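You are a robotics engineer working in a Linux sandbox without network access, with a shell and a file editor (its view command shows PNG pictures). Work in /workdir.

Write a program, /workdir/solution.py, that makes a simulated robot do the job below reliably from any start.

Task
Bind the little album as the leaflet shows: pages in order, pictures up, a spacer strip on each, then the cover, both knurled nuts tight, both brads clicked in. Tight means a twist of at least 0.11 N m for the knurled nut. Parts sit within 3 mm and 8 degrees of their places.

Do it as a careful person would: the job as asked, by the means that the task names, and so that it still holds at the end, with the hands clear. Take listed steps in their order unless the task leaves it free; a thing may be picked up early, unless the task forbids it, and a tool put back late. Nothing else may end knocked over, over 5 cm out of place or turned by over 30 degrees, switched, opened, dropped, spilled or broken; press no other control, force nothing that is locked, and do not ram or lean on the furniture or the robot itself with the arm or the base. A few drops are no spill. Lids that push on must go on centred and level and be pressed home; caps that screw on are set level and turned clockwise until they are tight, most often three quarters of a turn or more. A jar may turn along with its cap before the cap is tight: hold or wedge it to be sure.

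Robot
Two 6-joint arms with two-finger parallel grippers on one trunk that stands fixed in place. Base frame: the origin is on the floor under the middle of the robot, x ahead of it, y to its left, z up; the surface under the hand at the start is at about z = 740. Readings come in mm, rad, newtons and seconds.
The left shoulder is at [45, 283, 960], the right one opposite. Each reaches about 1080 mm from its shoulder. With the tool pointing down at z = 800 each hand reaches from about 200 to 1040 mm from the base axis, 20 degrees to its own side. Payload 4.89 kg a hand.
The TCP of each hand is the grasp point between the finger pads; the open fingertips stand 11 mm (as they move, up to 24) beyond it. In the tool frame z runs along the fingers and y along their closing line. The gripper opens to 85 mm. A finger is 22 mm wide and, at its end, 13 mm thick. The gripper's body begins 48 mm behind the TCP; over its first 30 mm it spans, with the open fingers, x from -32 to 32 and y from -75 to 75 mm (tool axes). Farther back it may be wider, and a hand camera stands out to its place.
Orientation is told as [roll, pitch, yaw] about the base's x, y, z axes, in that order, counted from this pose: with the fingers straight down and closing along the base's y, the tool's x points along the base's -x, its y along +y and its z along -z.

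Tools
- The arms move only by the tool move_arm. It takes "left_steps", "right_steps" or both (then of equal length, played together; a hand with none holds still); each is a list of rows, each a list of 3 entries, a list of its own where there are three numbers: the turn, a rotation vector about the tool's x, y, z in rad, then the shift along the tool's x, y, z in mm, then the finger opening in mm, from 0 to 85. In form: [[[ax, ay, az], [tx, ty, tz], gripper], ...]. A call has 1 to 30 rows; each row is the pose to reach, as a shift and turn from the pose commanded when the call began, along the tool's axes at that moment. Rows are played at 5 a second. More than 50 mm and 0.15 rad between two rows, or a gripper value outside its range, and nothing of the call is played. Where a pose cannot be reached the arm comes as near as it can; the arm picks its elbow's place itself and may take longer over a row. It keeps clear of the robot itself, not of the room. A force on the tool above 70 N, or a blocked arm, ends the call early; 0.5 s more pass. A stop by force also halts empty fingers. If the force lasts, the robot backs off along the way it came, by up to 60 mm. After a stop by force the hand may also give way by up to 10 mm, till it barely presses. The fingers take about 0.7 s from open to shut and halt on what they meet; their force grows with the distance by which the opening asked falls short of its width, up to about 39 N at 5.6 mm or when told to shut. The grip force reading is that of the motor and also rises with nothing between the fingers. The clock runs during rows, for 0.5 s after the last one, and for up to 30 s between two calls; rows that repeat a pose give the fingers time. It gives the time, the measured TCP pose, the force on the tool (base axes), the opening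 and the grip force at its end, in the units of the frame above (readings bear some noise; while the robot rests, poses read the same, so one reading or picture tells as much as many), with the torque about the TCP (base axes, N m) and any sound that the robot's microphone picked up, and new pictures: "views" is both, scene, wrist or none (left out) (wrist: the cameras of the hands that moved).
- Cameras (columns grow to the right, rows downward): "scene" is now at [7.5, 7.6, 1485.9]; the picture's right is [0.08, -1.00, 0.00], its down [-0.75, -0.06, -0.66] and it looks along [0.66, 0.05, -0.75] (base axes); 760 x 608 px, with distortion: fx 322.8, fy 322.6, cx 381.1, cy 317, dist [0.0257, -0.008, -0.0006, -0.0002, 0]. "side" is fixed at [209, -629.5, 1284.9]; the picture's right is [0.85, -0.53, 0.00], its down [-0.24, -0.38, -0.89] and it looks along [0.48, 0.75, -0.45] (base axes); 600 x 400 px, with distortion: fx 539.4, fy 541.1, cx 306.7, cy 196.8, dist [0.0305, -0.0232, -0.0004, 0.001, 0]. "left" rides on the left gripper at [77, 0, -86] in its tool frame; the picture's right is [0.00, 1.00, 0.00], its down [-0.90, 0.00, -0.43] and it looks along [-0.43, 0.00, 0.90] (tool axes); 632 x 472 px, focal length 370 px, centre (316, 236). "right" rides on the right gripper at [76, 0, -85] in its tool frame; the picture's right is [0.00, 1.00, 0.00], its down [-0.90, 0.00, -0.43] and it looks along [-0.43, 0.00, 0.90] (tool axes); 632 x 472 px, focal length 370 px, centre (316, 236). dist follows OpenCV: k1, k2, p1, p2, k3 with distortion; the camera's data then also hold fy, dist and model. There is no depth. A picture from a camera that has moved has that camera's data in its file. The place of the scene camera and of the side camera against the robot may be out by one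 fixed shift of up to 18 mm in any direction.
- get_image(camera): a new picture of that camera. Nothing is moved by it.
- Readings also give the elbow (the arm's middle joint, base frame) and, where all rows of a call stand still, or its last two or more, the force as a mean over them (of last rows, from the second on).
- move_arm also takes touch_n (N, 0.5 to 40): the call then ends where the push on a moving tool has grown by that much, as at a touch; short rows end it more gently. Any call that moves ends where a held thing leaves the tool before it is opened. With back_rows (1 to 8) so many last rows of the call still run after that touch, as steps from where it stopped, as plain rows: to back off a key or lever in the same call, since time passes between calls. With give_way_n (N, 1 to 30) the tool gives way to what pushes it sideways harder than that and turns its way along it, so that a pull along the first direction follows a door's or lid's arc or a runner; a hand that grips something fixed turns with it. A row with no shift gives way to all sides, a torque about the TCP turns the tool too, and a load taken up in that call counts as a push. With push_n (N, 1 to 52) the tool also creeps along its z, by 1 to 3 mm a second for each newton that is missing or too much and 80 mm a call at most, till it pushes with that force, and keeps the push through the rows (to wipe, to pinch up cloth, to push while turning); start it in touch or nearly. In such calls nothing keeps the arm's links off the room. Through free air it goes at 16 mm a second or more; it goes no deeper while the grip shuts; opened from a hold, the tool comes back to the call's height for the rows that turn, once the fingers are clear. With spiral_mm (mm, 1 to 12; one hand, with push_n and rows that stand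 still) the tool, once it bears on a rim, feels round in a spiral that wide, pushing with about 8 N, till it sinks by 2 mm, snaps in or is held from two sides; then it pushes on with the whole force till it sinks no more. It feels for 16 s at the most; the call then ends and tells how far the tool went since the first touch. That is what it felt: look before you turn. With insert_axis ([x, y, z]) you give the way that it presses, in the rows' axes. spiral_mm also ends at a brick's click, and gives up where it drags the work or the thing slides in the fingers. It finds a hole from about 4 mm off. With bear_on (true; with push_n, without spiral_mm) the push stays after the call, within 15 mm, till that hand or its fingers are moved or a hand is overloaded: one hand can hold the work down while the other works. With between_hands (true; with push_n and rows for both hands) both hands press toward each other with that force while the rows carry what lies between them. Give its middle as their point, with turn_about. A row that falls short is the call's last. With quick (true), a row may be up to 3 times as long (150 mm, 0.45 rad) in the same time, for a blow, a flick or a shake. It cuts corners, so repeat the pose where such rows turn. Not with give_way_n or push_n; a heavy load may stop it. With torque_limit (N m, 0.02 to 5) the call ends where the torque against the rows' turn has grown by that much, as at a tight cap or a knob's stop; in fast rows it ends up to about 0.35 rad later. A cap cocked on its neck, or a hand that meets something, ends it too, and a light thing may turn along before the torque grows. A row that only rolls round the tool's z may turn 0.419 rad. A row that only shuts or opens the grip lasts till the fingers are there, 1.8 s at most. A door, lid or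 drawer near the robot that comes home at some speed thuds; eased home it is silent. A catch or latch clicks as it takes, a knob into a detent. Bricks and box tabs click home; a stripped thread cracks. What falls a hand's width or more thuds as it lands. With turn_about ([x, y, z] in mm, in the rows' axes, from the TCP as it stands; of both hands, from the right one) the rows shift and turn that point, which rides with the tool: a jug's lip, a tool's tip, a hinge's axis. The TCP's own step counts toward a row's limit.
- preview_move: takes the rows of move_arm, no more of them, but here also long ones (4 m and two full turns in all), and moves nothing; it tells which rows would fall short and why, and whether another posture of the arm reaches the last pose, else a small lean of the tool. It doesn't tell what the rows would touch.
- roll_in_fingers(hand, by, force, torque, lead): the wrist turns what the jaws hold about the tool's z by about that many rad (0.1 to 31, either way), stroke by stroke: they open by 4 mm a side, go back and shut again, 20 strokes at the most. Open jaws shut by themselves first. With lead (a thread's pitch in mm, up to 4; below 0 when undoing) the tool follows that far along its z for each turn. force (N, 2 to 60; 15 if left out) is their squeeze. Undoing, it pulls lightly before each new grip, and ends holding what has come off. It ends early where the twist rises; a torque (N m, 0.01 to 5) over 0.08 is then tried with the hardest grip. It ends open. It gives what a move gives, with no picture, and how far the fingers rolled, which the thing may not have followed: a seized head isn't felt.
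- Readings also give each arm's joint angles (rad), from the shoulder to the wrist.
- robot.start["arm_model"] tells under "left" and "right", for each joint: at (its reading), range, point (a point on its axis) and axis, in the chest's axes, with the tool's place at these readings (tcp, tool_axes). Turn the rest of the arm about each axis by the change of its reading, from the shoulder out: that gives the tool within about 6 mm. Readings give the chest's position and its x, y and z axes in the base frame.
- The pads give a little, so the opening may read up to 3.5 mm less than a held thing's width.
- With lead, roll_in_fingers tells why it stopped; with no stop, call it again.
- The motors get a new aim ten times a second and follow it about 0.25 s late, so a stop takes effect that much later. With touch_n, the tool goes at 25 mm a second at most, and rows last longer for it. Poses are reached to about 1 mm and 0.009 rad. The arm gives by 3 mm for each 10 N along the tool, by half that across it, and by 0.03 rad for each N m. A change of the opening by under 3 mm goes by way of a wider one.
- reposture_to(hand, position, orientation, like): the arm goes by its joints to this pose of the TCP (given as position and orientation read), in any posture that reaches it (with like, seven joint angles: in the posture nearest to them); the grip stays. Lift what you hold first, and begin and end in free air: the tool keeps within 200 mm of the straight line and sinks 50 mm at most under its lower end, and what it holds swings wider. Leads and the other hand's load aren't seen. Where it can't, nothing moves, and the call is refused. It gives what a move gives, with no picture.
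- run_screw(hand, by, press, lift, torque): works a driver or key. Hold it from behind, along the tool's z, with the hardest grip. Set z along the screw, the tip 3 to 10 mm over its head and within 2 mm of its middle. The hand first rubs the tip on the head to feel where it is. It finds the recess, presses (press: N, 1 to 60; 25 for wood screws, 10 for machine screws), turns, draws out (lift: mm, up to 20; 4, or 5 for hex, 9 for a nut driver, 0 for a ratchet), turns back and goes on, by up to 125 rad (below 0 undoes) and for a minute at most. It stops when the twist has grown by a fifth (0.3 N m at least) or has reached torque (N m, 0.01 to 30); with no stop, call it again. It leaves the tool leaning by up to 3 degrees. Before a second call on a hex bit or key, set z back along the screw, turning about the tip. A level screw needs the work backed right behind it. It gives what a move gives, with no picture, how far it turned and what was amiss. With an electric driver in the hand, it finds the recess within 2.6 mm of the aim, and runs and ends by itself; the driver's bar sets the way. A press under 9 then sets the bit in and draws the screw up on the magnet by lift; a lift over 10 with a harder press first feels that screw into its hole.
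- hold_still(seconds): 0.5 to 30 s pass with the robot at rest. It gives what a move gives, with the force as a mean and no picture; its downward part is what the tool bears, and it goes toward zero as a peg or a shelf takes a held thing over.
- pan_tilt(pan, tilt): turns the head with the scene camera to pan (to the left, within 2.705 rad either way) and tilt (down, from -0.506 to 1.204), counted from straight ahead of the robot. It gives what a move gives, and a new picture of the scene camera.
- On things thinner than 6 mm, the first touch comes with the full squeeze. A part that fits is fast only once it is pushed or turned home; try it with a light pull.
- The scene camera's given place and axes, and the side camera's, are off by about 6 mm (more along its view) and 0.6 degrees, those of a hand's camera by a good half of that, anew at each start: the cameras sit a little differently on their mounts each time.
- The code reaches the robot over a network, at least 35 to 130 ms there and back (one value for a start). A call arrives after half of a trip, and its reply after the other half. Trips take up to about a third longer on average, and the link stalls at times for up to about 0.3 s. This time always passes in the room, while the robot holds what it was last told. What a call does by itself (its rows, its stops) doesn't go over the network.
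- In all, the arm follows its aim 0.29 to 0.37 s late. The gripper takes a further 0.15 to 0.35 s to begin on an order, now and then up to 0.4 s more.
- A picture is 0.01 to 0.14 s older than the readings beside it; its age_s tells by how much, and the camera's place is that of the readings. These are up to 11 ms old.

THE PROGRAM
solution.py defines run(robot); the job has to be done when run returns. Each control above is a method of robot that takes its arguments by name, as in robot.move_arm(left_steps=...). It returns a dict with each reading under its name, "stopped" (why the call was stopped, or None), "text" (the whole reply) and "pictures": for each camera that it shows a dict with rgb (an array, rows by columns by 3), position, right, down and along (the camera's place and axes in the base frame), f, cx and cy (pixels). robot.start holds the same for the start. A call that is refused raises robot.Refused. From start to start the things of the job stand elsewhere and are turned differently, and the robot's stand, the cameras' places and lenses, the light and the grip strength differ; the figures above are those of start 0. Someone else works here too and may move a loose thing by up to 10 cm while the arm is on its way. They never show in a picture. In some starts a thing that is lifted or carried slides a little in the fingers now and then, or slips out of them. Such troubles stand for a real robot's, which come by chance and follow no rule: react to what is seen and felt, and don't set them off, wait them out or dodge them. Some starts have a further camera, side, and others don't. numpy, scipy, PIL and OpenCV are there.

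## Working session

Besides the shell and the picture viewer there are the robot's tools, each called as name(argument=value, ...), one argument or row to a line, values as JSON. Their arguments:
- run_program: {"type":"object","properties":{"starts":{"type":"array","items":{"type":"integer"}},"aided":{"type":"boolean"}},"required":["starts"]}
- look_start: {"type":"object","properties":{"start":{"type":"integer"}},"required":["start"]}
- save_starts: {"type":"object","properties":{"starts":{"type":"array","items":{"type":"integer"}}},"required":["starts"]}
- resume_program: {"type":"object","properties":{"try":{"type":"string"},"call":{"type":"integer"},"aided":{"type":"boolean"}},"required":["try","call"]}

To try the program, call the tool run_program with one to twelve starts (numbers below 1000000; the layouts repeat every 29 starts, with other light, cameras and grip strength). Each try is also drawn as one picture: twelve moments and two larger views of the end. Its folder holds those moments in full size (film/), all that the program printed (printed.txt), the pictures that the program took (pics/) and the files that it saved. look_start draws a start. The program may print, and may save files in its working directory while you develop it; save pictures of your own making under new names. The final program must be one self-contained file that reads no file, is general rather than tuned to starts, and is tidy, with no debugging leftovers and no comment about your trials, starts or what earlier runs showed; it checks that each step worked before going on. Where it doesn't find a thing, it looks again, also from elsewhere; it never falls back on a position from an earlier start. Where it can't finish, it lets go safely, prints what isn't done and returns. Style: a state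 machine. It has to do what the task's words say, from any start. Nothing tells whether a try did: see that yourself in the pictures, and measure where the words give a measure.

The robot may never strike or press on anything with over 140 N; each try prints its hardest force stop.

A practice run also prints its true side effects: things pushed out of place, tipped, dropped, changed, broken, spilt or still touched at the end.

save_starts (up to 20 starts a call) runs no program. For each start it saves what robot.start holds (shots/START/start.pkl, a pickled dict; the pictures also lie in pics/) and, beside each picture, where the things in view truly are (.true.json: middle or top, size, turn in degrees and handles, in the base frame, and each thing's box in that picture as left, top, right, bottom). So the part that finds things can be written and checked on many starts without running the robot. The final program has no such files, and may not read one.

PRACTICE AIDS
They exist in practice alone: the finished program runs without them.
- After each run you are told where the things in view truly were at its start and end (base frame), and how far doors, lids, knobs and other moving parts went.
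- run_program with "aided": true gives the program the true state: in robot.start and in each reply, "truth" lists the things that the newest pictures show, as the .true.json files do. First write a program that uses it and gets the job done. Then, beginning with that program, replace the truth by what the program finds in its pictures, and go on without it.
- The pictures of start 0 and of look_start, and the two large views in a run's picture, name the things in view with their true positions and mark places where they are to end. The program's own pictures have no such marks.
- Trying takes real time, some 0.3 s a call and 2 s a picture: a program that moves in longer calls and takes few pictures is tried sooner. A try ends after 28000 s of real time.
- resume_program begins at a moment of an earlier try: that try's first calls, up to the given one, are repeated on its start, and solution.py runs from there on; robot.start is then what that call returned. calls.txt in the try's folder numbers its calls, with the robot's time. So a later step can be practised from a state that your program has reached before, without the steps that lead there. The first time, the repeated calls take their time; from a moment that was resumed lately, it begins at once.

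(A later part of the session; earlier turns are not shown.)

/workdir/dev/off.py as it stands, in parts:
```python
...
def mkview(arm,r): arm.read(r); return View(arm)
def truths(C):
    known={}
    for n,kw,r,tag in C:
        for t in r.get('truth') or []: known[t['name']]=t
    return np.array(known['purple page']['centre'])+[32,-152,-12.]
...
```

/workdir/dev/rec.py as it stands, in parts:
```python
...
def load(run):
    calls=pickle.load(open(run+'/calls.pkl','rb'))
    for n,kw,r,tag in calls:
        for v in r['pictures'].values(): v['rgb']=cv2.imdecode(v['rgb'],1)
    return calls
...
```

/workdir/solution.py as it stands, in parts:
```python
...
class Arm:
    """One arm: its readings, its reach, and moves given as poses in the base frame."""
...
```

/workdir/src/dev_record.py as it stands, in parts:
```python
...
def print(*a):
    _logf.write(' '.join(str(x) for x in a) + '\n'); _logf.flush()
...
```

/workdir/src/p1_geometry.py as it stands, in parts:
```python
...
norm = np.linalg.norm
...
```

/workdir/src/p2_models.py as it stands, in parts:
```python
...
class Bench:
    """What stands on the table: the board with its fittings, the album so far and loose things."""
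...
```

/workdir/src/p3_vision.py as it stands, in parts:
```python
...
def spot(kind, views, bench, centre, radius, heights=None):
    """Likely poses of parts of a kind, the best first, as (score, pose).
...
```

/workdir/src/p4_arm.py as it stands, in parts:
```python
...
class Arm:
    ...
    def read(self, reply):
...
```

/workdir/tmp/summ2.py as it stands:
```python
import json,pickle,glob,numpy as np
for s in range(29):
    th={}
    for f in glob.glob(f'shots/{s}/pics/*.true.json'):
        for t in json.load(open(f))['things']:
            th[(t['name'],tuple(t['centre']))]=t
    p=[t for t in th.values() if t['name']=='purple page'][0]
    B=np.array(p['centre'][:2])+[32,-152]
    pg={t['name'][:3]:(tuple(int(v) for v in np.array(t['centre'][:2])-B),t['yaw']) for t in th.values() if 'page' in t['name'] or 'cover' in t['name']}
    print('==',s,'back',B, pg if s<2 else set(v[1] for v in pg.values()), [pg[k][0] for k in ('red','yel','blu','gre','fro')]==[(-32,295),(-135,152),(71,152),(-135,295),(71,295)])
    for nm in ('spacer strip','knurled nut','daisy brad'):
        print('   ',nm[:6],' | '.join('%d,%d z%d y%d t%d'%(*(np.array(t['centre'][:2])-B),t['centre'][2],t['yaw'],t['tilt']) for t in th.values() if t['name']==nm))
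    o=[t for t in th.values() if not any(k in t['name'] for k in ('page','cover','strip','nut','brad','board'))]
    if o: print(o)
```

```bash
cd /workdir && cat src/p4_arm.py src/dev_record.py dev/off.py dev/rec.py tmp/t1.py dev/e9.py
```

```text
# ---------------------------------------------------------------------------
# The arms
# ---------------------------------------------------------------------------

class Arm:
    """One arm: its readings, its reach and its moves, all in the board's frame."""

    SIDE_OFFSET, WRIST_OFFSET, WRIST_TO_TCP = 133.3, 99.7, 242.0
    LONGEST, WRIST_RANGE = 806.0, 3.0

    def __init__(self, robot, side):
        self.robot, self.side = robot, side
        self.sign = 1 if side == "left" else -1
        start = robot.start
        self.shoulder = np.add(start["chest position"], start["arm_model"][side]["point"][0])
        self.board = np.eye(4)
        self.read(start)
        self.aim = self.tcp.copy()
        self.opening = min(self.width, 85.0)
        picture = start["pictures"][side]
        self.stated_eye = inv(self.tcp) @ pose(picture["position"], camera_axes(picture))
        self.eye = self.stated_eye.copy()
        self.felt = np.zeros(2, np.float32)

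    def rebase(self, shift):
        """Goes over to a board frame that has this pose in the present one."""
        self.board = self.board @ shift
        self.tcp, self.aim = inv(shift) @ self.tcp, inv(shift) @ self.aim
        self.shoulder = apply(inv(shift), self.shoulder)

    def read(self, reply):
        self.reply = reply
        angles = Rotation.from_euler("xyz", reply[self.side + "_orientation"])
        self.tcp = inv(self.board) @ pose(reply[self.side + "_position"], angles.as_matrix() @ DOWN_AXES)
        self.width = reply[self.side + "_grip_width"]
        self.grip_force = reply[self.side + "_grip_force"]
        self.force = np.array(reply[self.side + "_wrist_force"])
        self.torque = np.array(reply[self.side + "_wrist_torque"])

    def free_yaw(self, frame):
        """The tool's yaw at this place with the last joint in the middle of its range."""
        wrist = frame[:3, 3] - self.WRIST_TO_TCP * frame[:3, 2] - self.shoulder
        offset = math.asin(self.SIDE_OFFSET / max(norm(wrist[:2]), 200))
        return math.atan2(wrist[1], wrist[0]) + self.sign * offset

    def reaches(self, frame, spare=0.0):
        yaw = self.free_yaw(frame)
        across = np.array([-math.sin(yaw), math.cos(yaw), 0])
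        wrist = (frame[:3, 3] - self.WRIST_TO_TCP * frame[:3, 2] + self.sign * self.SIDE_OFFSET * across
                 - self.WRIST_OFFSET * unit(np.cross(frame[:3, 2], across)))
        twist = wrap(hand_angles(frame)[0] - yaw)
        return 250 < norm(wrist - self.shoulder) < self.LONGEST - spare and abs(twist) < self.WRIST_RANGE - 0.45

    def path(self, start, end, step):
        """Poses from start to end; the yaw goes the way that keeps the last joint in range."""
        ends = []
        for frame in (start, end):
            angles, middle = hand_angles(frame), self.free_yaw(frame)
            angles[0] = middle + wrap(angles[0] - middle)
            ends.append(np.r_[frame[:3, 3], angles])
        change = ends[1] - ends[0]
        only_rolls = norm(change[:3]) < 0.01 and norm(np.r_[ends[0][4:], ends[1][4:]]) < 1e-4
        turns = abs(change[3]) / 0.4 if only_rolls else (abs(change[3]) + 0.5 * norm(change[4:])) / 0.14
        count = math.ceil(max(norm(change[:3]) / step, turns, norm(change[3:]) / (0.4 if only_rolls else 0.135), 1))
        between = [ends[0] + change * k / count for k in range(1, count + 1)]
        return [pose(b[:3], hand_axes(*b[3:])) for b in between]

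    def play(self, frames, **options):
        """One call of move_arm, through these poses."""
        steps = [inv(self.aim) @ frame for frame in frames]
        rows = [[turn_vector(s).tolist(), s[:3, 3].tolist(), float(self.opening)] for s in steps]
        self.read(self.robot.move_arm(**{self.side + "_steps": rows}, **options))
        stopped = self.reply["stopped"] or ""
        if "lies on the row" in stopped:
            way = unit(frames[-1][:3, 3] - self.aim[:3, 3])
            self.aim = shifted(self.aim, way * np.dot(self.tcp[:3, 3] - self.aim[:3, 3], way))
        elif stopped or "push_n" in options:
            self.aim = self.tcp.copy()
        else:
            self.aim = frames[-1]
        if norm(self.force) < 3:
            lag = np.clip(self.aim[:3, 3] - self.tcp[:3, 3], -0.7, 0.7)
            twist = np.clip(turn_vector(self.aim[:3, :3] @ self.tcp[:3, :3].T), -0.004, 0.004)
            self.aim = pose(self.tcp[:3, 3] + lag, turn(twist) @ self.tcp[:3, :3])
        return stopped

    def move(self, *frames, opening=None, step=45.0, rest=0, views=None, **options):
        """Moves through the poses, pausing at each corner. Returns why it stopped, if it did."""
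        if opening is not None:
            self.opening = opening
        rows, last = [], self.aim
        for frame in frames:
            rows += rows[-1:] + self.path(last, frame, step)
            last = frame
        rows += [last] * (rest or not rows)
        while len(rows) > 30:
            stopped = self.play(rows[:26], **options)
            if stopped:
                return stopped
            rows = rows[26:]
        return self.play(rows, **options, **({"views": views} if views else {}))

    def settle(self, frame, within=0.55, tries=2):
        """Takes out what is left between the measured pose and the wanted one."""
        for _ in range(tries):
            miss = frame[:3, 3] - self.tcp[:3, 3]
            twist = turn_vector(frame[:3, :3] @ self.tcp[:3, :3].T)
            if norm(miss[:2]) < within and abs(miss[2]) < within + 0.2 and norm(twist) < 0.008:
                break
            self.move(pose(self.aim[:3, 3] + 0.8 * miss, turn(0.5 * twist) @ self.aim[:3, :3]), rest=1)

    def viewpoint(self, target, distance, yaw, aside=0.0, lean=(0.0, 0.0)):
        """A pose in reach from which the camera sees the target ahead of the fingers."""
        outward = unit((target - self.shoulder)[:2])
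        in_tool = self.eye[:3, 3] + distance * np.array([-0.22, 0, 0.975]) + [0, aside, 0]
        for extra in np.arange(0, 0.85, 0.05):
            axes = hand_axes(yaw, lean[0] + extra * outward[1], lean[1] - extra * outward[0])
            frame = pose(target - axes @ in_tool, axes)
            if self.reaches(frame):
                return frame
        return None




# ---- development only: record the calls
import pickle, builtins, time as _time, traceback
_logf = open('log.txt', 'w')
def print(*a):
    _logf.write(' '.join(str(x) for x in a) + '\n'); _logf.flush()
np.set_printoptions(suppress=True, linewidth=200, precision=2)
class Recorder:
    def __init__(s, robot):
        s._r = robot; s.start = robot.start; s.Refused = robot.Refused; s.calls = []; s.tag = ''
        s.calls.append(('start', {}, s._pack(robot.start), ''))
    def _pack(s, r):
        r = dict(r)
        r['pictures'] = {k: {**v, 'rgb': cv2.imencode('.png', v['rgb'])[1]} for k, v in (r.get('pictures') or {}).items()}
        return r
    def __getattr__(s, name):
        f = getattr(s._r, name)
        def call(**kw):
            r = f(**kw); s.calls.append((name, kw, s._pack(r), s.tag))
            side = 'left' if 'left_steps' in kw else 'right'
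            if name == 'move_arm':
                rows = kw[side + '_steps']
                print('   #%d t%.0f %s n%d g%.0f' % (len(s.calls) - 1, r['time_s'], side[0], len(rows), rows[-1][2]), {k: v for k, v in kw.items() if 'steps' not in k} or '',
                      r[side + '_position'], r[side + '_orientation'], 'w', r[side + '_grip_width'], r[side + '_grip_force'], 'F', r[side + '_wrist_force'], 'Tz', r[side + '_wrist_torque'][2],
                      [l[:110] for l in r['text'].split('\n') if not l.startswith(('left', 'right', 'chest', 'head', 'time', 'truth'))] or '')
            return r
        return call
_run = run
def run(robot):
    rec = Recorder(robot); t = _time.process_time()
    try:
        _run(rec)
    except Exception:
        print(traceback.format_exc()); builtins.print(traceback.format_exc()[-600:])
    finally:
        print('cpu', _time.process_time() - t)
        pickle.dump(rec.calls, open('calls.pkl', 'wb'))
import sys,glob,time,pickle,types
sys.path.insert(0,'/workdir/dev')
from rec import *
exec(''.join(open(f).read() for f in sorted(glob.glob('/workdir/src/p[1-9]*.py'))))
np.set_printoptions(suppress=True,linewidth=200,precision=2)
def mkview(arm,r): arm.read(r); return View(arm)
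def truths(C):
    known={}
    for n,kw,r,tag in C:
        for t in r.get('truth') or []: known[t['name']]=t
    return np.array(known['purple page']['centre'])+[32,-152,-12.]
def overlay(v,kind,place,crop=True,size=300):
    im=cv2.resize(np.clip(v.image,0,255).astype(np.uint8),None,fx=3,fy=3,interpolation=cv2.INTER_CUBIC)
    for p in [p for p,_ in kind.solids]+kind.marks:
        cv2.polylines(im,[cv2.convexHull(np.round((v.project(apply(place,p))*3+1)*16).astype(np.int32))],True,(0,255,0),1,cv2.LINE_AA,4)
    if not crop: return im
    uv=v.project(apply(place,np.vstack([p for p,_ in kind.solids])))*3; c=(uv.min(0)+uv.max(0))/2; h=(uv.max(0)-uv.min(0)).max()/2+40
    return cv2.resize(cv2.getRectSubPix(im,(int(2*h),)*2,tuple(c)),(size,size),interpolation=cv2.INTER_AREA)
import pickle,cv2,numpy as np
def load(run):
    calls=pickle.load(open(run+'/calls.pkl','rb'))
    for n,kw,r,tag in calls:
        for v in r['pictures'].values(): v['rgb']=cv2.imdecode(v['rgb'],1)
    return calls
def montage(ims,cols,out='tmp/m.png',sc=1.):
    ims=[cv2.resize(i,None,fx=sc,fy=sc,interpolation=cv2.INTER_CUBIC if sc>1 else cv2.INTER_AREA) if sc!=1 else i for i in ims]
    h=max(i.shape[0] for i in ims);w=max(i.shape[1] for i in ims); n=(len(ims)+cols-1)//cols
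    M=np.zeros((n*h,cols*w,3),np.uint8)
    for k,i in enumerate(ims): M[k//cols*h:k//cols*h+i.shape[0],k%cols*w:k%cols*w+i.shape[1]]=i
    cv2.imwrite(out,M[:,:,::-1])
def label(im,t):
    im=np.ascontiguousarray(im); cv2.putText(im,t,(3,14),0,0.5,(255,0,0),1); return im
if __name__=='__main__':
    import sys
    # rec.py run cols scale crop|- [call numbers]
    C=load(sys.argv[1]); crop=None if sys.argv[4]=='-' else [int(x) for x in sys.argv[4].split(',')]
    idx=[]
    for a in sys.argv[5:]:
        idx+=list(range(int(a.split('-')[0]),int(a.split('-')[-1])+1))
    ims=[]; sc=float(sys.argv[3])
    for i in idx or range(1,len(C)):
        if i>=len(C): break
        for k,v in C[i][2]['pictures'].items():
            im=v['rgb']
            if crop: im=im[crop[1]:crop[3],crop[0]:crop[2]]
            im=cv2.resize(im,None,fx=sc,fy=sc,interpolation=cv2.INTER_CUBIC if sc>1 else cv2.INTER_AREA)
            ims.append(label(im,f'{i} {k[0]} {C[i][3][:40]}'))
    montage(ims,int(sys.argv[2]))
exec(open('/workdir/dev/off.py').read())
for s in range(29):
    st=pickle.load(open(f'shots/{s}/start.pkl','rb')); import json
    p=[t for f in glob.glob(f'shots/{s}/pics/*.true.json') for t in json.load(open(f))['things'] if t['name']=='purple page'][0]
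    t=time.time(); v,T=board_from_scene(st['pictures']['scene']); print(s,'%.1f'%v,(T[:2,3]-p['centre'][:2]-[32,-152]),'%.2f'%heading(T),end=' | ')
print(time.time()-t)
cal={}
for run in sorted(glob.glob('runs/01[34]_*')):
    C=load(run); B=truths(C); rob=types.SimpleNamespace(start=C[0][2]); bench=Bench()
    for side in('right','left'):
        t=time.time(); A=Arm(rob,side); A.rebase(board_from_scene(C[0][2]['pictures']['scene'])[1])
        V=[mkview(A,r) for n,kw,r,tag in C if tag in('cal','survey') and side in r['pictures']]
        g=corners(np.arange(-170,90,4.),np.arange(-300,80,4.),[0]).reshape(-1,1,3); ok=V[0].sample(V[0].free.astype(np.uint8),g)>0
        A.felt=np.median(V[0].sample(V[0].tints,g)[ok],axis=0); V[0].update()
        sc,T=jig_from_view(V[0]); A.rebase(T); [v.update() for v in V]
        x,n,sh=fit_board(V[:5],bench,np.array([5,5,5,.6,.6,.6,10,10,1,3]),(14,10,6,3))
        A.eye=A.eye@nudge(x[:6]); A.rebase(board_shift(x[6:])); [v.update() for v in V]
        x,n,sh=fit_board(V,bench,np.array([5,5,5,.6,.6,.6,10,10,1,3]),(4,2,2))
        A.eye=A.eye@nudge(x[:6]); A.rebase(board_shift(x[6:]))
        print(run[9:],side[0],'%.2f'%sc,x,'board',A.board[:3,3]-B,'%.2f'%(heading(A.board)*100),n,'%.2f'%sh,'%.1fs'%(time.time()-t))
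        cal[run,side]=(A.eye,A.board,A.felt)
pickle.dump(cal,open('tmp/cal2.pkl','wb'))
def run(robot):
    known={}
    def note(r):
        for t in r.get('truth') or []: known[(t['name'],tuple(t['centre']))]=t
    note(robot.start)
    arms={s:Arm(robot,s) for s in('left','right')}; L,R=arms['left'],arms['right']
    p=[t for t in known.values() if t['name']=='purple page'][0]
    B=np.array(p['centre'])+[32,-152,-12.]
    def look(A,tag,*a,via=False,**k):
        f=A.viewpoint(*a,**k)
        if f is None: print('no view',tag); return
        robot.tag=tag
        z=max(f[2,3],A.aim[2,3],865)
        way=[f]
        if via or min(f[2,3],A.aim[2,3])<860:
            way=[at_height(A.aim,max(A.aim[2,3],865)),at_height(f,max(f[2,3],865)),f] if via else [f]
            way=[w for i,w in enumerate(way) if i==len(way)-1 or norm(w-(A.aim if i==0 else f))>1]
        A.move(*way,opening=28,rest=1,views='wrist'); note(A.reply); robot.tag=''
    def park(A): A.move(at_height(A.aim,max(A.aim[2,3],900)),pose([480,A.sign*480,980],hand_axes(0)))
    park(L)
    for A in (R,L):
        s=A.sign
        look(A,'cal',B,300,0)
        look(A,'cal',B,215,-s*1.3)
        look(A,'cal',B,215,0,lean=(-s*0.4,0))
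        look(A,'cal',B,215,s*1.3,lean=(0,-0.1))
        look(A,'cal',B,230,0,lean=(0,0.22))
        if A is R:
            for x,y in ((-130,-60),(-130,-310),(70,-310),(70,-60)): look(A,'survey',B+[x,y,0],330,0)
            things=sorted([t for t in known.values() if t['name'] in('spacer strip','knurled nut','daisy brad')],key=lambda t:t['centre'][1])
            for t in things:
                c=np.array(t['centre'],float); yaw=wrap(math.radians(t['yaw']),math.pi) if 'strip' in t['name'] else 0
                d=210 if 'strip' in t['name'] else 175
                tag=repr((t['name'],t['centre'],t['yaw'],t['tilt']))
                near=abs(c[1]-B[1])<130 and abs(c[0]-B[0])<130
                if near: d=215
                look(A,'pair '+tag,c,d,yaw,aside=-55,via=True); look(A,'pair '+tag,c,d,yaw,aside=55)
                f=pose(c+[0,0,50],hand_axes(yaw))
                if A.reaches(f) and c[0]-B[0]<100 and not (abs(c[1]-B[1])<80 and abs(c[0]-B[0]-20)<50):
                    robot.tag='pre '+tag; A.move(f,rest=1,views='wrist'); robot.tag=''
        else:
            for x,y in ((-130,230),(70,230)): look(A,'survey',B+[x,y,0],330,0)
            for nm in ('front cover','yellow page'):
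                t=[t for t in known.values() if t['name']==nm][0]; c=np.array(t['centre'],float); tag=repr((t['name'],t['centre'],t['yaw'],t['tilt']))
                look(A,'pair '+tag,c,215,-math.pi/2,aside=-55); look(A,'pair '+tag,c,215,-math.pi/2,aside=55)
        if A is R: park(A)
```

```bash
cd /workdir && python tmp/summ2.py; ls runs; cat start0/pics/000_scene.true.json 2>/dev/null | head -50; ls start0/pics
```

```text
== 0 back [733. 105.] {'red': ((-32, 295), -90.0), 'yel': ((-135, 152), -90.0), 'blu': ((71, 152), -90.0), 'gre': ((-135, 295), -90.0), 'pur': ((-32, 152), -90.0), 'fro': ((71, 295), -90.0)} True
    spacer 57,-34 z751 y-87 t0 | -23,-207 z756 y180 t44 | -166,-52 z751 y1 t0 | -108,12 z751 y147 t0 | 61,-370 z748 y169 t20
    knurle 49,-152 z755 y-82 t0 | 41,-248 z755 y-40 t0
    daisy  93,-323 z757 y-175 t0 | 90,-249 z757 y31 t0
== 1 back [833. -95.] {'red': ((-32, 295), -90.0), 'yel': ((-135, 152), -90.0), 'blu': ((71, 152), -90.0), 'gre': ((-135, 295), -90.0), 'pur': ((-32, 152), -90.0), 'fro': ((71, 295), -90.0)} True
    spacer -139,-1 z751 y-32 t0 | -179,-211 z751 y107 t0 | -134,-62 z751 y154 t0 | 91,5 z751 y-75 t0 | 76,-205 z759 y31 t14
    knurle -133,-317 z755 y-145 t0 | 80,-345 z755 y-21 t0
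    daisy  146,-131 z752 y-87 t134 | -188,-314 z757 y-8 t0
== 2 back [833.   5.] {-90.0} True
    spacer -154,-20 z751 y6 t0 | 85,-378 z749 y125 t8 | -59,-209 z758 y14 t18 | -42,-402 z742 y19 t0 | -201,-96 z751 y65 t0
    knurle -204,-379 z746 y-166 t0 | 101,-135 z755 y-50 t0
    daisy  90,-241 z757 y-46 t0 | 49,-229 z757 y-35 t0
== 3 back [733.  55.] {-90.0} True
    spacer -126,-389 z747 y148 t8 | -58,-176 z751 y-116 t0 | 102,-105 z751 y-99 t0 | -164,30 z751 y-123 t0 | 96,-269 z751 y-135 t0
    knurle -159,-275 z755 y160 t0 | 91,-334 z755 y-68 t0
    daisy  -212,-235 z748 y-146 t37 | -77,-29 z757 y50 t0
== 4 back [633. -95.] {-90.0} True
    spacer -102,-370 z749 y-40 t10 | -219,-17 z742 y93 t0 | 52,-390 z748 y-80 t6 | -19,-303 z751 y-76 t0 | 90,-102 z760 y-107 t4
    knurle -56,-76 z755 y60 t0 | -153,-26 z755 y-17 t0
    daisy  124,-262 z757 y-149 t0 | -180,-333 z757 y136 t0
== 5 back [733.   5.] {-90.0} True
    spacer -123,-25 z751 y41 t0 | -9,-275 z751 y-83 t0 | -61,-352 z751 y86 t0 | -150,-379 z749 y99 t7 | -42,-179 z757 y146 t52
    knurle 59,-405 z746 y166 t0 | 101,-39 z755 y-20 t0
    daisy  47,-90 z757 y23 t0 | 58,-51 z757 y21 t0
== 6 back [683.  55.] {-90.0} True
    spacer 2,-242 z751 y-1 t0 | -35,-150 z751 y160 t0 | -176,-287 z751 y54 t0 | 70,-322 z751 y-85 t0 | 48,-219 z751 y167 t0
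    knurle -140,0 z755 y-165 t0 | -68,-69 z755 y116 t0
    daisy  -113,50 z757 y-70 t0 | -223,-149 z748 y-95 t0
== 7 back [633.   5.] {-90.0} True
    spacer -9,-270 z751 y-166 t0 | -148,0 z751 y6 t0 | 103,-3 z751 y94 t0 | -193,-184 z751 y130 t0 | 62,-134 z751 y-79 t0
    knurle 56,19 z755 y-60 t0 | -196,-124 z755 y19 t0
    daisy  -143,64 z757 y-22 t0 | -101,-396 z748 y-140 t0
== 8 back [833. 105.] {-90.0} True
    spacer -108,-388 z748 y-94 t6 | 95,-125 z756 y-94 t42 | 18,-390 z747 y-138 t7 | 119,-314 z751 y-56 t0 | 66,-260 z751 y75 t0
    knurle 61,-108 z755 y-34 t0 | -128,-355 z755 y78 t0
    daisy  -111,35 z757 y28 t0 | 9,-155 z757 y-77 t0
== 9 back [733.   5.] {-90.0} True
    spacer -107,-10 z751 y-151 t0 | 136,-294 z742 y-88 t0 | 73,-375 z742 y-176 t0 | -51,-254 z751 y-89 t0 | 51,-179 z751 y-89 t0
    knurle -75,-136 z755 y-149 t0 | 73,-237 z755 y-129 t0
    daisy  -125,-235 z757 y-143 t0 | -153,-154 z757 y29 t0
== 10 back [733.   5.] {-90.0} True
    spacer -180,-335 z751 y-109 t0 | 111,-268 z751 y31 t0 | -6,-381 z749 y87 t7 | 96,-357 z751 y-42 t0 | 23,-307 z751 y-90 t0
    knurle -186,6 z755 y-26 t0 | -83,-378 z746 y23 t0
    daisy  123,-76 z757 y-10 t0 | -200,-177 z757 y79 t0
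== 11 back [683.   5.] {-90.0} True
    spacer 118,-314 z751 y-68 t0 | -118,16 z751 y143 t0 | -51,-392 z747 y36 t7 | 87,14 z751 y123 t0 | -10,-268 z751 y58 t0
    knurle 101,-129 z755 y9 t0 | 50,-368 z748 y-97 t28
    daisy  -86,-85 z757 y180 t0 | -165,-64 z757 y92 t0
[{'name': 'folded teal baby t-shirt', 'centre': [658.0, -656.0, 770.0], 'size': [163.0, 178.0, 20.0], 'yaw': -89.0, 'tilt': 0, 'foot_top_z': [758.0, 782.0]}]
== 12 back [683. -45.] {-90.0} True
    spacer -176,-124 z751 y71 t0 | -97,32 z751 y154 t0 | 48,-220 z751 y-90 t0 | 53,-106 z760 y174 t0 | -155,-164 z760 y81 t0
    knurle 78,-80 z755 y-80 t0 | -203,-262 z755 y99 t0
    daisy  -155,-320 z757 y-148 t0 | -113,-294 z757 y103 t0
== 13 back [733. 105.] {-90.0} True
    spacer -177,-114 z751 y-72 t0 | -124,-338 z751 y-109 t0 | -11,-181 z751 y178 t0 | 93,-314 z751 y-97 t0 | -6,-399 z747 y-51 t6
    knurle -68,-58 z755 y135 t0 | -151,-421 z746 y-178 t0
    daisy  117,-2 z757 y-144 t0 | -120,-43 z757 y-124 t0
== 14 back [683. -95.] {-90.0} True
    spacer -190,141 z751 y96 t0 | -196,-50 z751 y76 t0 | -77,-172 z756 y-43 t6 | -140,62 z751 y1 t0 | 62,-56 z751 y-101 t0
    knurle 107,67 z755 y-49 t0 | -120,-347 z755 y156 t0
    daisy  -25,-282 z757 y-5 t0 | -149,-31 z757 y-175 t0
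== 15 back [633. -95.] {-90.0} True
    spacer -2,-381 z748 y123 t7 | -103,-383 z748 y44 t8 | -137,-198 z757 y-102 t52 | -194,-157 z751 y-77 t0 | -89,-15 z751 y89 t0
    knurle 70,48 z755 y-41 t0 | 142,-290 z746 y103 t0
    daisy  69,-238 z757 y177 t0 | 17,-109 z766 y-121 t0
== 16 back [683.  55.] {-90.0} True
    spacer -132,14 z751 y25 t0 | -92,-378 z747 y-21 t12 | 75,-338 z751 y49 t0 | -201,-220 z751 y102 t0 | -7,-260 z751 y53 t0
    knurle -68,-57 z755 y-26 t0 | 135,-239 z748 y-5 t23
    daisy  -134,-234 z757 y-89 t0 | -176,-345 z757 y-73 t0
== 17 back [683. -95.] {-90.0} True
    spacer -109,-188 z756 y100 t42 | -89,-54 z756 y71 t5 | 65,-12 z751 y-101 t0 | -50,-344 z751 y84 t0 | -6,-414 z742 y45 t0
    knurle -172,-143 z755 y-152 t0 | 106,-318 z755 y115 t0
    daisy  -195,-90 z757 y87 t0 | -153,-12 z757 y77 t0
== 18 back [783. -95.] {-90.0} True
    spacer -120,31 z751 y57 t0 | -158,-296 z751 y160 t0 | 140,-279 z747 y-107 t14 | 83,-111 z760 y65 t10 | 79,-211 z756 y-168 t41
    knurle 80,-47 z755 y129 t0 | 56,-322 z755 y-105 t0
    daisy  -187,-137 z757 y65 t0 | -168,-190 z757 y19 t0
== 19 back [783. -45.] {-90.0} True
    spacer -186,-258 z751 y46 t0 | -97,-116 z758 y-169 t22 | -126,-386 z742 y0 t0 | 117,-308 z751 y-28 t0 | -31,-165 z751 y132 t0
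    knurle 89,-8 z755 y167 t0 | 29,-401 z746 y-94 t0
    daisy  88,-208 z757 y8 t40 | -73,-44 z757 y-170 t0
== 20 back [733.   5.] {-90.0} True
    spacer -139,-218 z758 y-81 t8 | 83,-201 z760 y-72 t0 | 71,-355 z751 y-68 t0 | -200,-243 z751 y109 t0 | -201,-82 z751 y65 t0
    knurle -116,-341 z755 y-68 t0 | -163,-333 z755 y45 t0
    daisy  100,-71 z757 y-156 t0 | -57,-111 z757 y-154 t0
== 21 back [633. -45.] {-90.0} True
    spacer -3,-413 z742 y54 t0 | -144,13 z751 y-122 t0 | -185,-276 z751 y53 t0 | -97,-41 z751 y146 t0 | 89,-317 z751 y-119 t0
    knurle 60,-204 z755 y-16 t0 | -7,-220 z755 y75 t0
    daisy  -21,-98 z757 y3 t39 | -44,-182 z757 y11 t0
== 22 back [833.  55.] {-90.0} True
    spacer -6,-399 z747 y72 t5 | 61,-372 z749 y-76 t8 | -97,60 z751 y0 t0 | -164,-248 z751 y144 t0 | -139,-337 z751 y179 t0
    knurle -68,-429 z746 y66 t0 | 47,-182 z755 y10 t0
    daisy  -213,3 z747 y166 t31 | 92,-284 z757 y-174 t0
== 23 back [683.   5.] {-90.0} True
    spacer -176,38 z751 y-9 t0 | -116,-388 z742 y-19 t0 | -140,-75 z751 y1 t0 | -176,-242 z751 y-67 t0 | 64,-286 z751 y72 t0
    knurle 109,-130 z755 y156 t0 | -31,-266 z755 y-24 t0
    daisy  -19,-410 z748 y0 t0 | 116,-325 z757 y-85 t0
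== 24 back [833. -95.] {-90.0} True
    spacer -26,-375 z749 y-65 t8 | 84,3 z751 y-65 t0 | -129,-146 z756 y-112 t5 | 62,-198 z757 y143 t52 | 99,-297 z751 y-169 t0
    knurle -132,-351 z755 y-174 t0 | 108,-176 z755 y77 t0
    daisy  -153,-54 z757 y-132 t0 | 71,-378 z748 y-130 t0
== 25 back [733. 105.] {-90.0} True
    spacer -176,30 z751 y-117 t0 | -157,-184 z758 y139 t11 | -86,-42 z751 y-102 t0 | 122,-305 z751 y-59 t0 | 37,-414 z742 y29 t0
    knurle -24,-266 z755 y29 t0 | -136,-292 z755 y159 t0
    daisy  -185,-84 z757 y-26 t0 | 98,-61 z757 y43 t0
== 26 back [833. 105.] {-90.0} True
    spacer -13,-352 z751 y129 t0 | -152,7 z751 y67 t0 | -99,-52 z751 y-162 t0 | -119,-172 z751 y-99 t0 | 107,-48 z751 y63 t0
    knurle 180,-262 z746 y-9 t0 | -165,-284 z755 y-107 t0
    daisy  116,-144 z757 y-122 t0 | -26,-250 z757 y-99 t0
== 27 back [833.  55.] {-90.0} True
    spacer -136,-117 z757 y-83 t52 | -181,2 z751 y-85 t0 | 71,-363 z750 y62 t9 | 57,-124 z757 y146 t6 | -101,-400 z747 y-54 t6
    knurle 106,-31 z755 y-122 t0 | -3,-231 z755 y119 t0
    daisy  131,-281 z748 y55 t36 | -63,-50 z757 y-89 t0
== 28 back [733.  55.] {-90.0} True
    spacer -7,-203 z751 y119 t0 | -39,-402 z747 y-118 t5 | 94,-312 z751 y84 t0 | -173,-233 z751 y-34 t0 | -148,18 z751 y75 t0
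    knurle 6,-146 z755 y88 t0 | -159,-267 z755 y-47 t0
    daisy  -71,-1 z757 y-130 t0 | 37,-88 z757 y112 t0
003_start0
004_start0
005_start0
005_start4
006_start0
006_start4
007_start0
008_start0
009_start23
010_start23
011_start23
012_start23
013_start1
013_start15
013_start18
013_start4
014_start37
014_start38
014_start45
014_start48
014_start50
014_start53
014_start55
014_start56
015_start9
000_left.json
000_left.png
000_right.json
000_right.png
000_scene.json
000_scene.png
000_side.json
000_side.png
```

View /workdir/start0/pics/000_right.png

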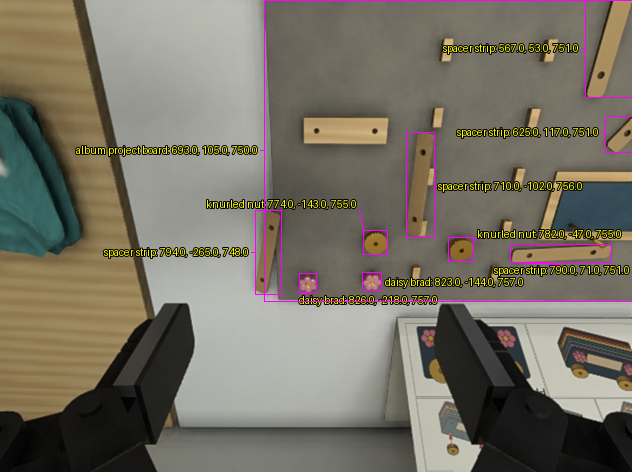

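View /workdir/start0/pics/000_scene.png

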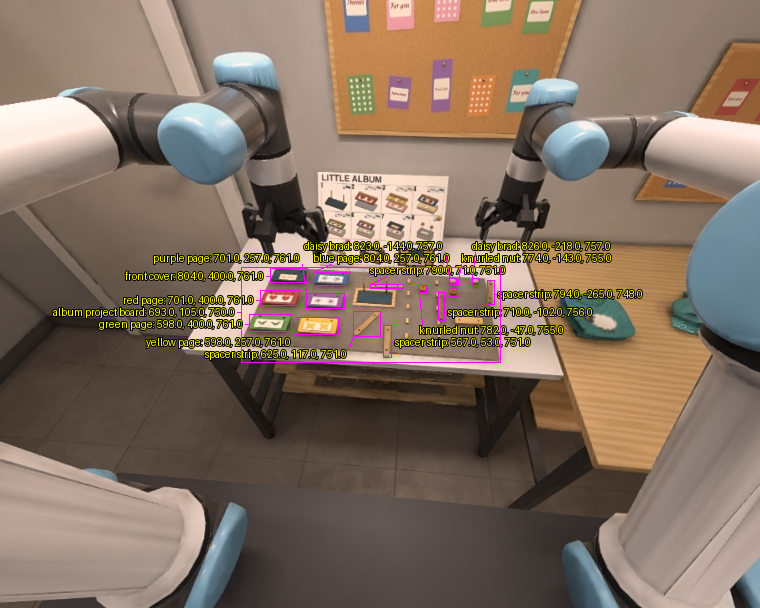

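```bash
cd /workdir && cat > tmp/t2.py <<'EOF'
exec(open('/workdir/dev/off.py').read())
cal=pickle.load(open('tmp/cal2.pkl','rb'))
KIND={'spacer strip':STRIP,'knurled nut':NUT,'daisy brad':BRAD}
for run in sorted(glob.glob('runs/01[34]_*')):
    C=load(run); B=truths(C); rob=types.SimpleNamespace(start=C[0][2]); bench=Bench()
    A=Arm(rob,'right'); A.eye,A.board,A.felt=cal[run,'right']
    V=[mkview(A,r) for n,kw,r,tag in C if tag in('survey',) and 'right' in r['pictures']]
    T=[eval(tag[5:]) for n,kw,r,tag in C if tag.startswith('pair') and 'right' in r['pictures']][::2]
    print(run)
    for nm,kind in KIND.items():
        t=time.time(); F=spot(kind,V,bench,np.array([0,-100,0]),420)
        tr=[np.array(x[1])-B for x in T if x[0]==nm]
        print('  ',nm,'%.1fs'%(time.time()-t),' '.join('%.2f%s'%(s,'(%.0f)'%min(norm(p[:2,3]-c[:2]) for c in tr) if min(norm(p[:2,3]-c[:2]) for c in tr)<25 else '[%.0f,%.0f]'%tuple(p[:2,3])) for s,p in F), 'MISSED',[c for c in tr if not F or min(norm(p[:2,3]-c[:2]) for s,p in F)>25])
EOF
python tmp/t2.py
```

```text
runs/013_start1
   spacer strip 6.1s 0.95(1) 0.94(0) 0.94(1) 0.94(1) 0.81(5) MISSED []
   knurled nut 0.5s 0.89(1) 0.89(1) 0.82[-154,107] 0.73[-117,107] 0.73[-141,179] 0.72[-141,138] 0.70[-114,204] 0.67[-112,174] 0.66[-112,138] MISSED []
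   daisy brad 0.4s 0.99(1) 0.99(2) MISSED []
runs/013_start15
   spacer strip 5.8s 0.96(3) 0.94(2) 0.92(1) 0.91(2) 0.88(1) MISSED []
   knurled nut 0.8s 0.94(10) 0.93(2) 0.82[-154,107] 0.72[-117,107] 0.72[-141,138] 0.71[-114,204] 0.70[-141,179] 0.67[-112,174] 0.66[-112,138] MISSED []
   daisy brad 0.6s 1.00(6) 1.00(0) 0.67[156,-162] 0.63[156,-68] MISSED []
runs/013_start18
   spacer strip 6.4s 0.94(2) 0.91(3) 0.89(3) 0.87(1) 0.84(6) 0.42[106,-46] MISSED []
   knurled nut 0.8s 0.91(2) 0.89(1) 0.81[-154,107] 0.73[-114,203] 0.72[-120,106] 0.71[-141,138] 0.70[-141,179] 0.67[-112,173] 0.66[-112,138] 0.45[-148,208] MISSED []
   daisy brad 0.5s 1.00(1) 1.00(0) 0.80[156,-128] 0.78[156,-36] MISSED []
runs/013_start4
   spacer strip 6.4s 0.94(1) 0.89(2) 0.89(1) 0.88(2) 0.86(6) 0.48[16,-352] 0.45(23) MISSED []
   knurled nut 0.7s 0.91(0) 0.87(3) 0.82[-154,107] 0.73[-141,138] 0.73[-117,107] 0.71[-114,204] 0.71[-141,179] 0.68[-112,174] 0.67[-112,138] 0.43[-135,209] MISSED []
   daisy brad 0.6s 1.00(0) 1.00(1) MISSED []
runs/014_start37
   spacer strip 6.6s 0.93(2) 0.92(6) 0.90(2) 0.88(2) 0.79(2) MISSED []
   knurled nut 0.7s 0.92(2) 0.90(4) 0.81[-154,107] 0.72[-116,107] 0.70[-114,203] 0.68[-141,138] 0.67[-112,173] 0.66[-112,138] 0.65[-141,179] MISSED []
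   daisy brad 0.5s 1.00(2) 1.00(0) MISSED []
runs/014_start38
   spacer strip 6.3s 0.94(3) 0.94(1) 0.94(4) 0.91(4) 0.90(3) 0.47[12,-360] MISSED []
   knurled nut 0.8s 0.93(2) 0.91(3) 0.81[-154,107] 0.74[-141,138] 0.73[-141,179] 0.72[-117,107] 0.71[-114,204] 0.67[-112,174] 0.66[-112,138] MISSED []
   daisy brad 0.7s 1.00(2) 1.00(2) MISSED []
runs/014_start45
   spacer strip 6.5s 0.94(0) 0.93(1) 0.89(2) 0.88(1) 0.82(4) MISSED []
   knurled nut 0.8s 0.94(5) 0.91(2) 0.82[-154,107] 0.72[-114,204] 0.72[-117,107] 0.72[-141,138] 0.72[-141,179] 0.67[-112,174] 0.66[-112,138] 0.42[-141,209] MISSED []
   daisy brad 0.6s 1.00(1) 1.00(1) MISSED []
runs/014_start48
   spacer strip 6.8s 0.94(4) 0.89(1) 0.88(3) 0.87(1) 0.86(2) 0.46(23) MISSED []
   knurled nut 0.6s 0.89(1) 0.86(4) 0.82[-154,107] 0.72[-117,107] 0.71[-141,138] 0.67[-141,179] 0.66[-112,174] 0.64[-112,154] 0.62[-112,132] 0.59[-112,200] MISSED []
   daisy brad 0.4s 1.00(1) 1.00(2) MISSED []
runs/014_start50
   spacer strip 6.4s 0.93(2) 0.91(1) 0.91(1) 0.90(1) 0.89(3) MISSED []
   knurled nut 0.8s 0.90(2) 0.89(2) 0.82[-154,107] 0.72[-114,107] 0.70[-141,179] 0.69[-140,138] 0.66[-112,203] 0.66[-112,174] 0.65[-112,138] MISSED []
   daisy brad 0.6s 1.00(1) 0.96(3) 0.87[156,-114] 0.62[156,-20] MISSED []
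runs/014_start53
   spacer strip 6.1s 0.94(2) 0.92(4) 0.90(3) 0.89(1) 0.85(2) 0.44[116,-28] MISSED []
   knurled nut 0.7s 0.93(2) 0.91(2) 0.82[-154,107] 0.73[-117,107] 0.72[-141,138] 0.72[-114,203] 0.71[-141,179] 0.68[-112,173] 0.67[-112,138] 0.43[-140,209] MISSED []
   daisy brad 0.5s 1.00(1) 0.99(12) 0.47[156,-124] 0.43[156,-31] MISSED []
runs/014_start55
   spacer strip 5.9s 0.94(1) 0.93(2) 0.93(2) 0.81(4) 0.81(1) MISSED []
   knurled nut 0.8s 0.92(6) 0.89(2) 0.81[-154,107] 0.71[-114,107] 0.70[-114,204] 0.64[-141,138] 0.64[-112,174] 0.64[-112,154] 0.63[-141,179] 0.62[-112,131] MISSED []
   daisy brad 0.5s 1.00(1) 1.00(2) MISSED []
runs/014_start56
   spacer strip 6.0s 0.94(1) 0.90(4) 0.90(2) 0.90(1) 0.88(5) 0.44[30,-394] MISSED []
   knurled nut 0.8s 0.90(2) 0.89(2) 0.81[-154,107] 0.72[-141,138] 0.72[-116,108] 0.69[-141,179] 0.67[-112,174] 0.66[-112,138] 0.66[-114,203] MISSED []
   daisy brad 0.6s 1.00(0) 1.00(4) MISSED []
```

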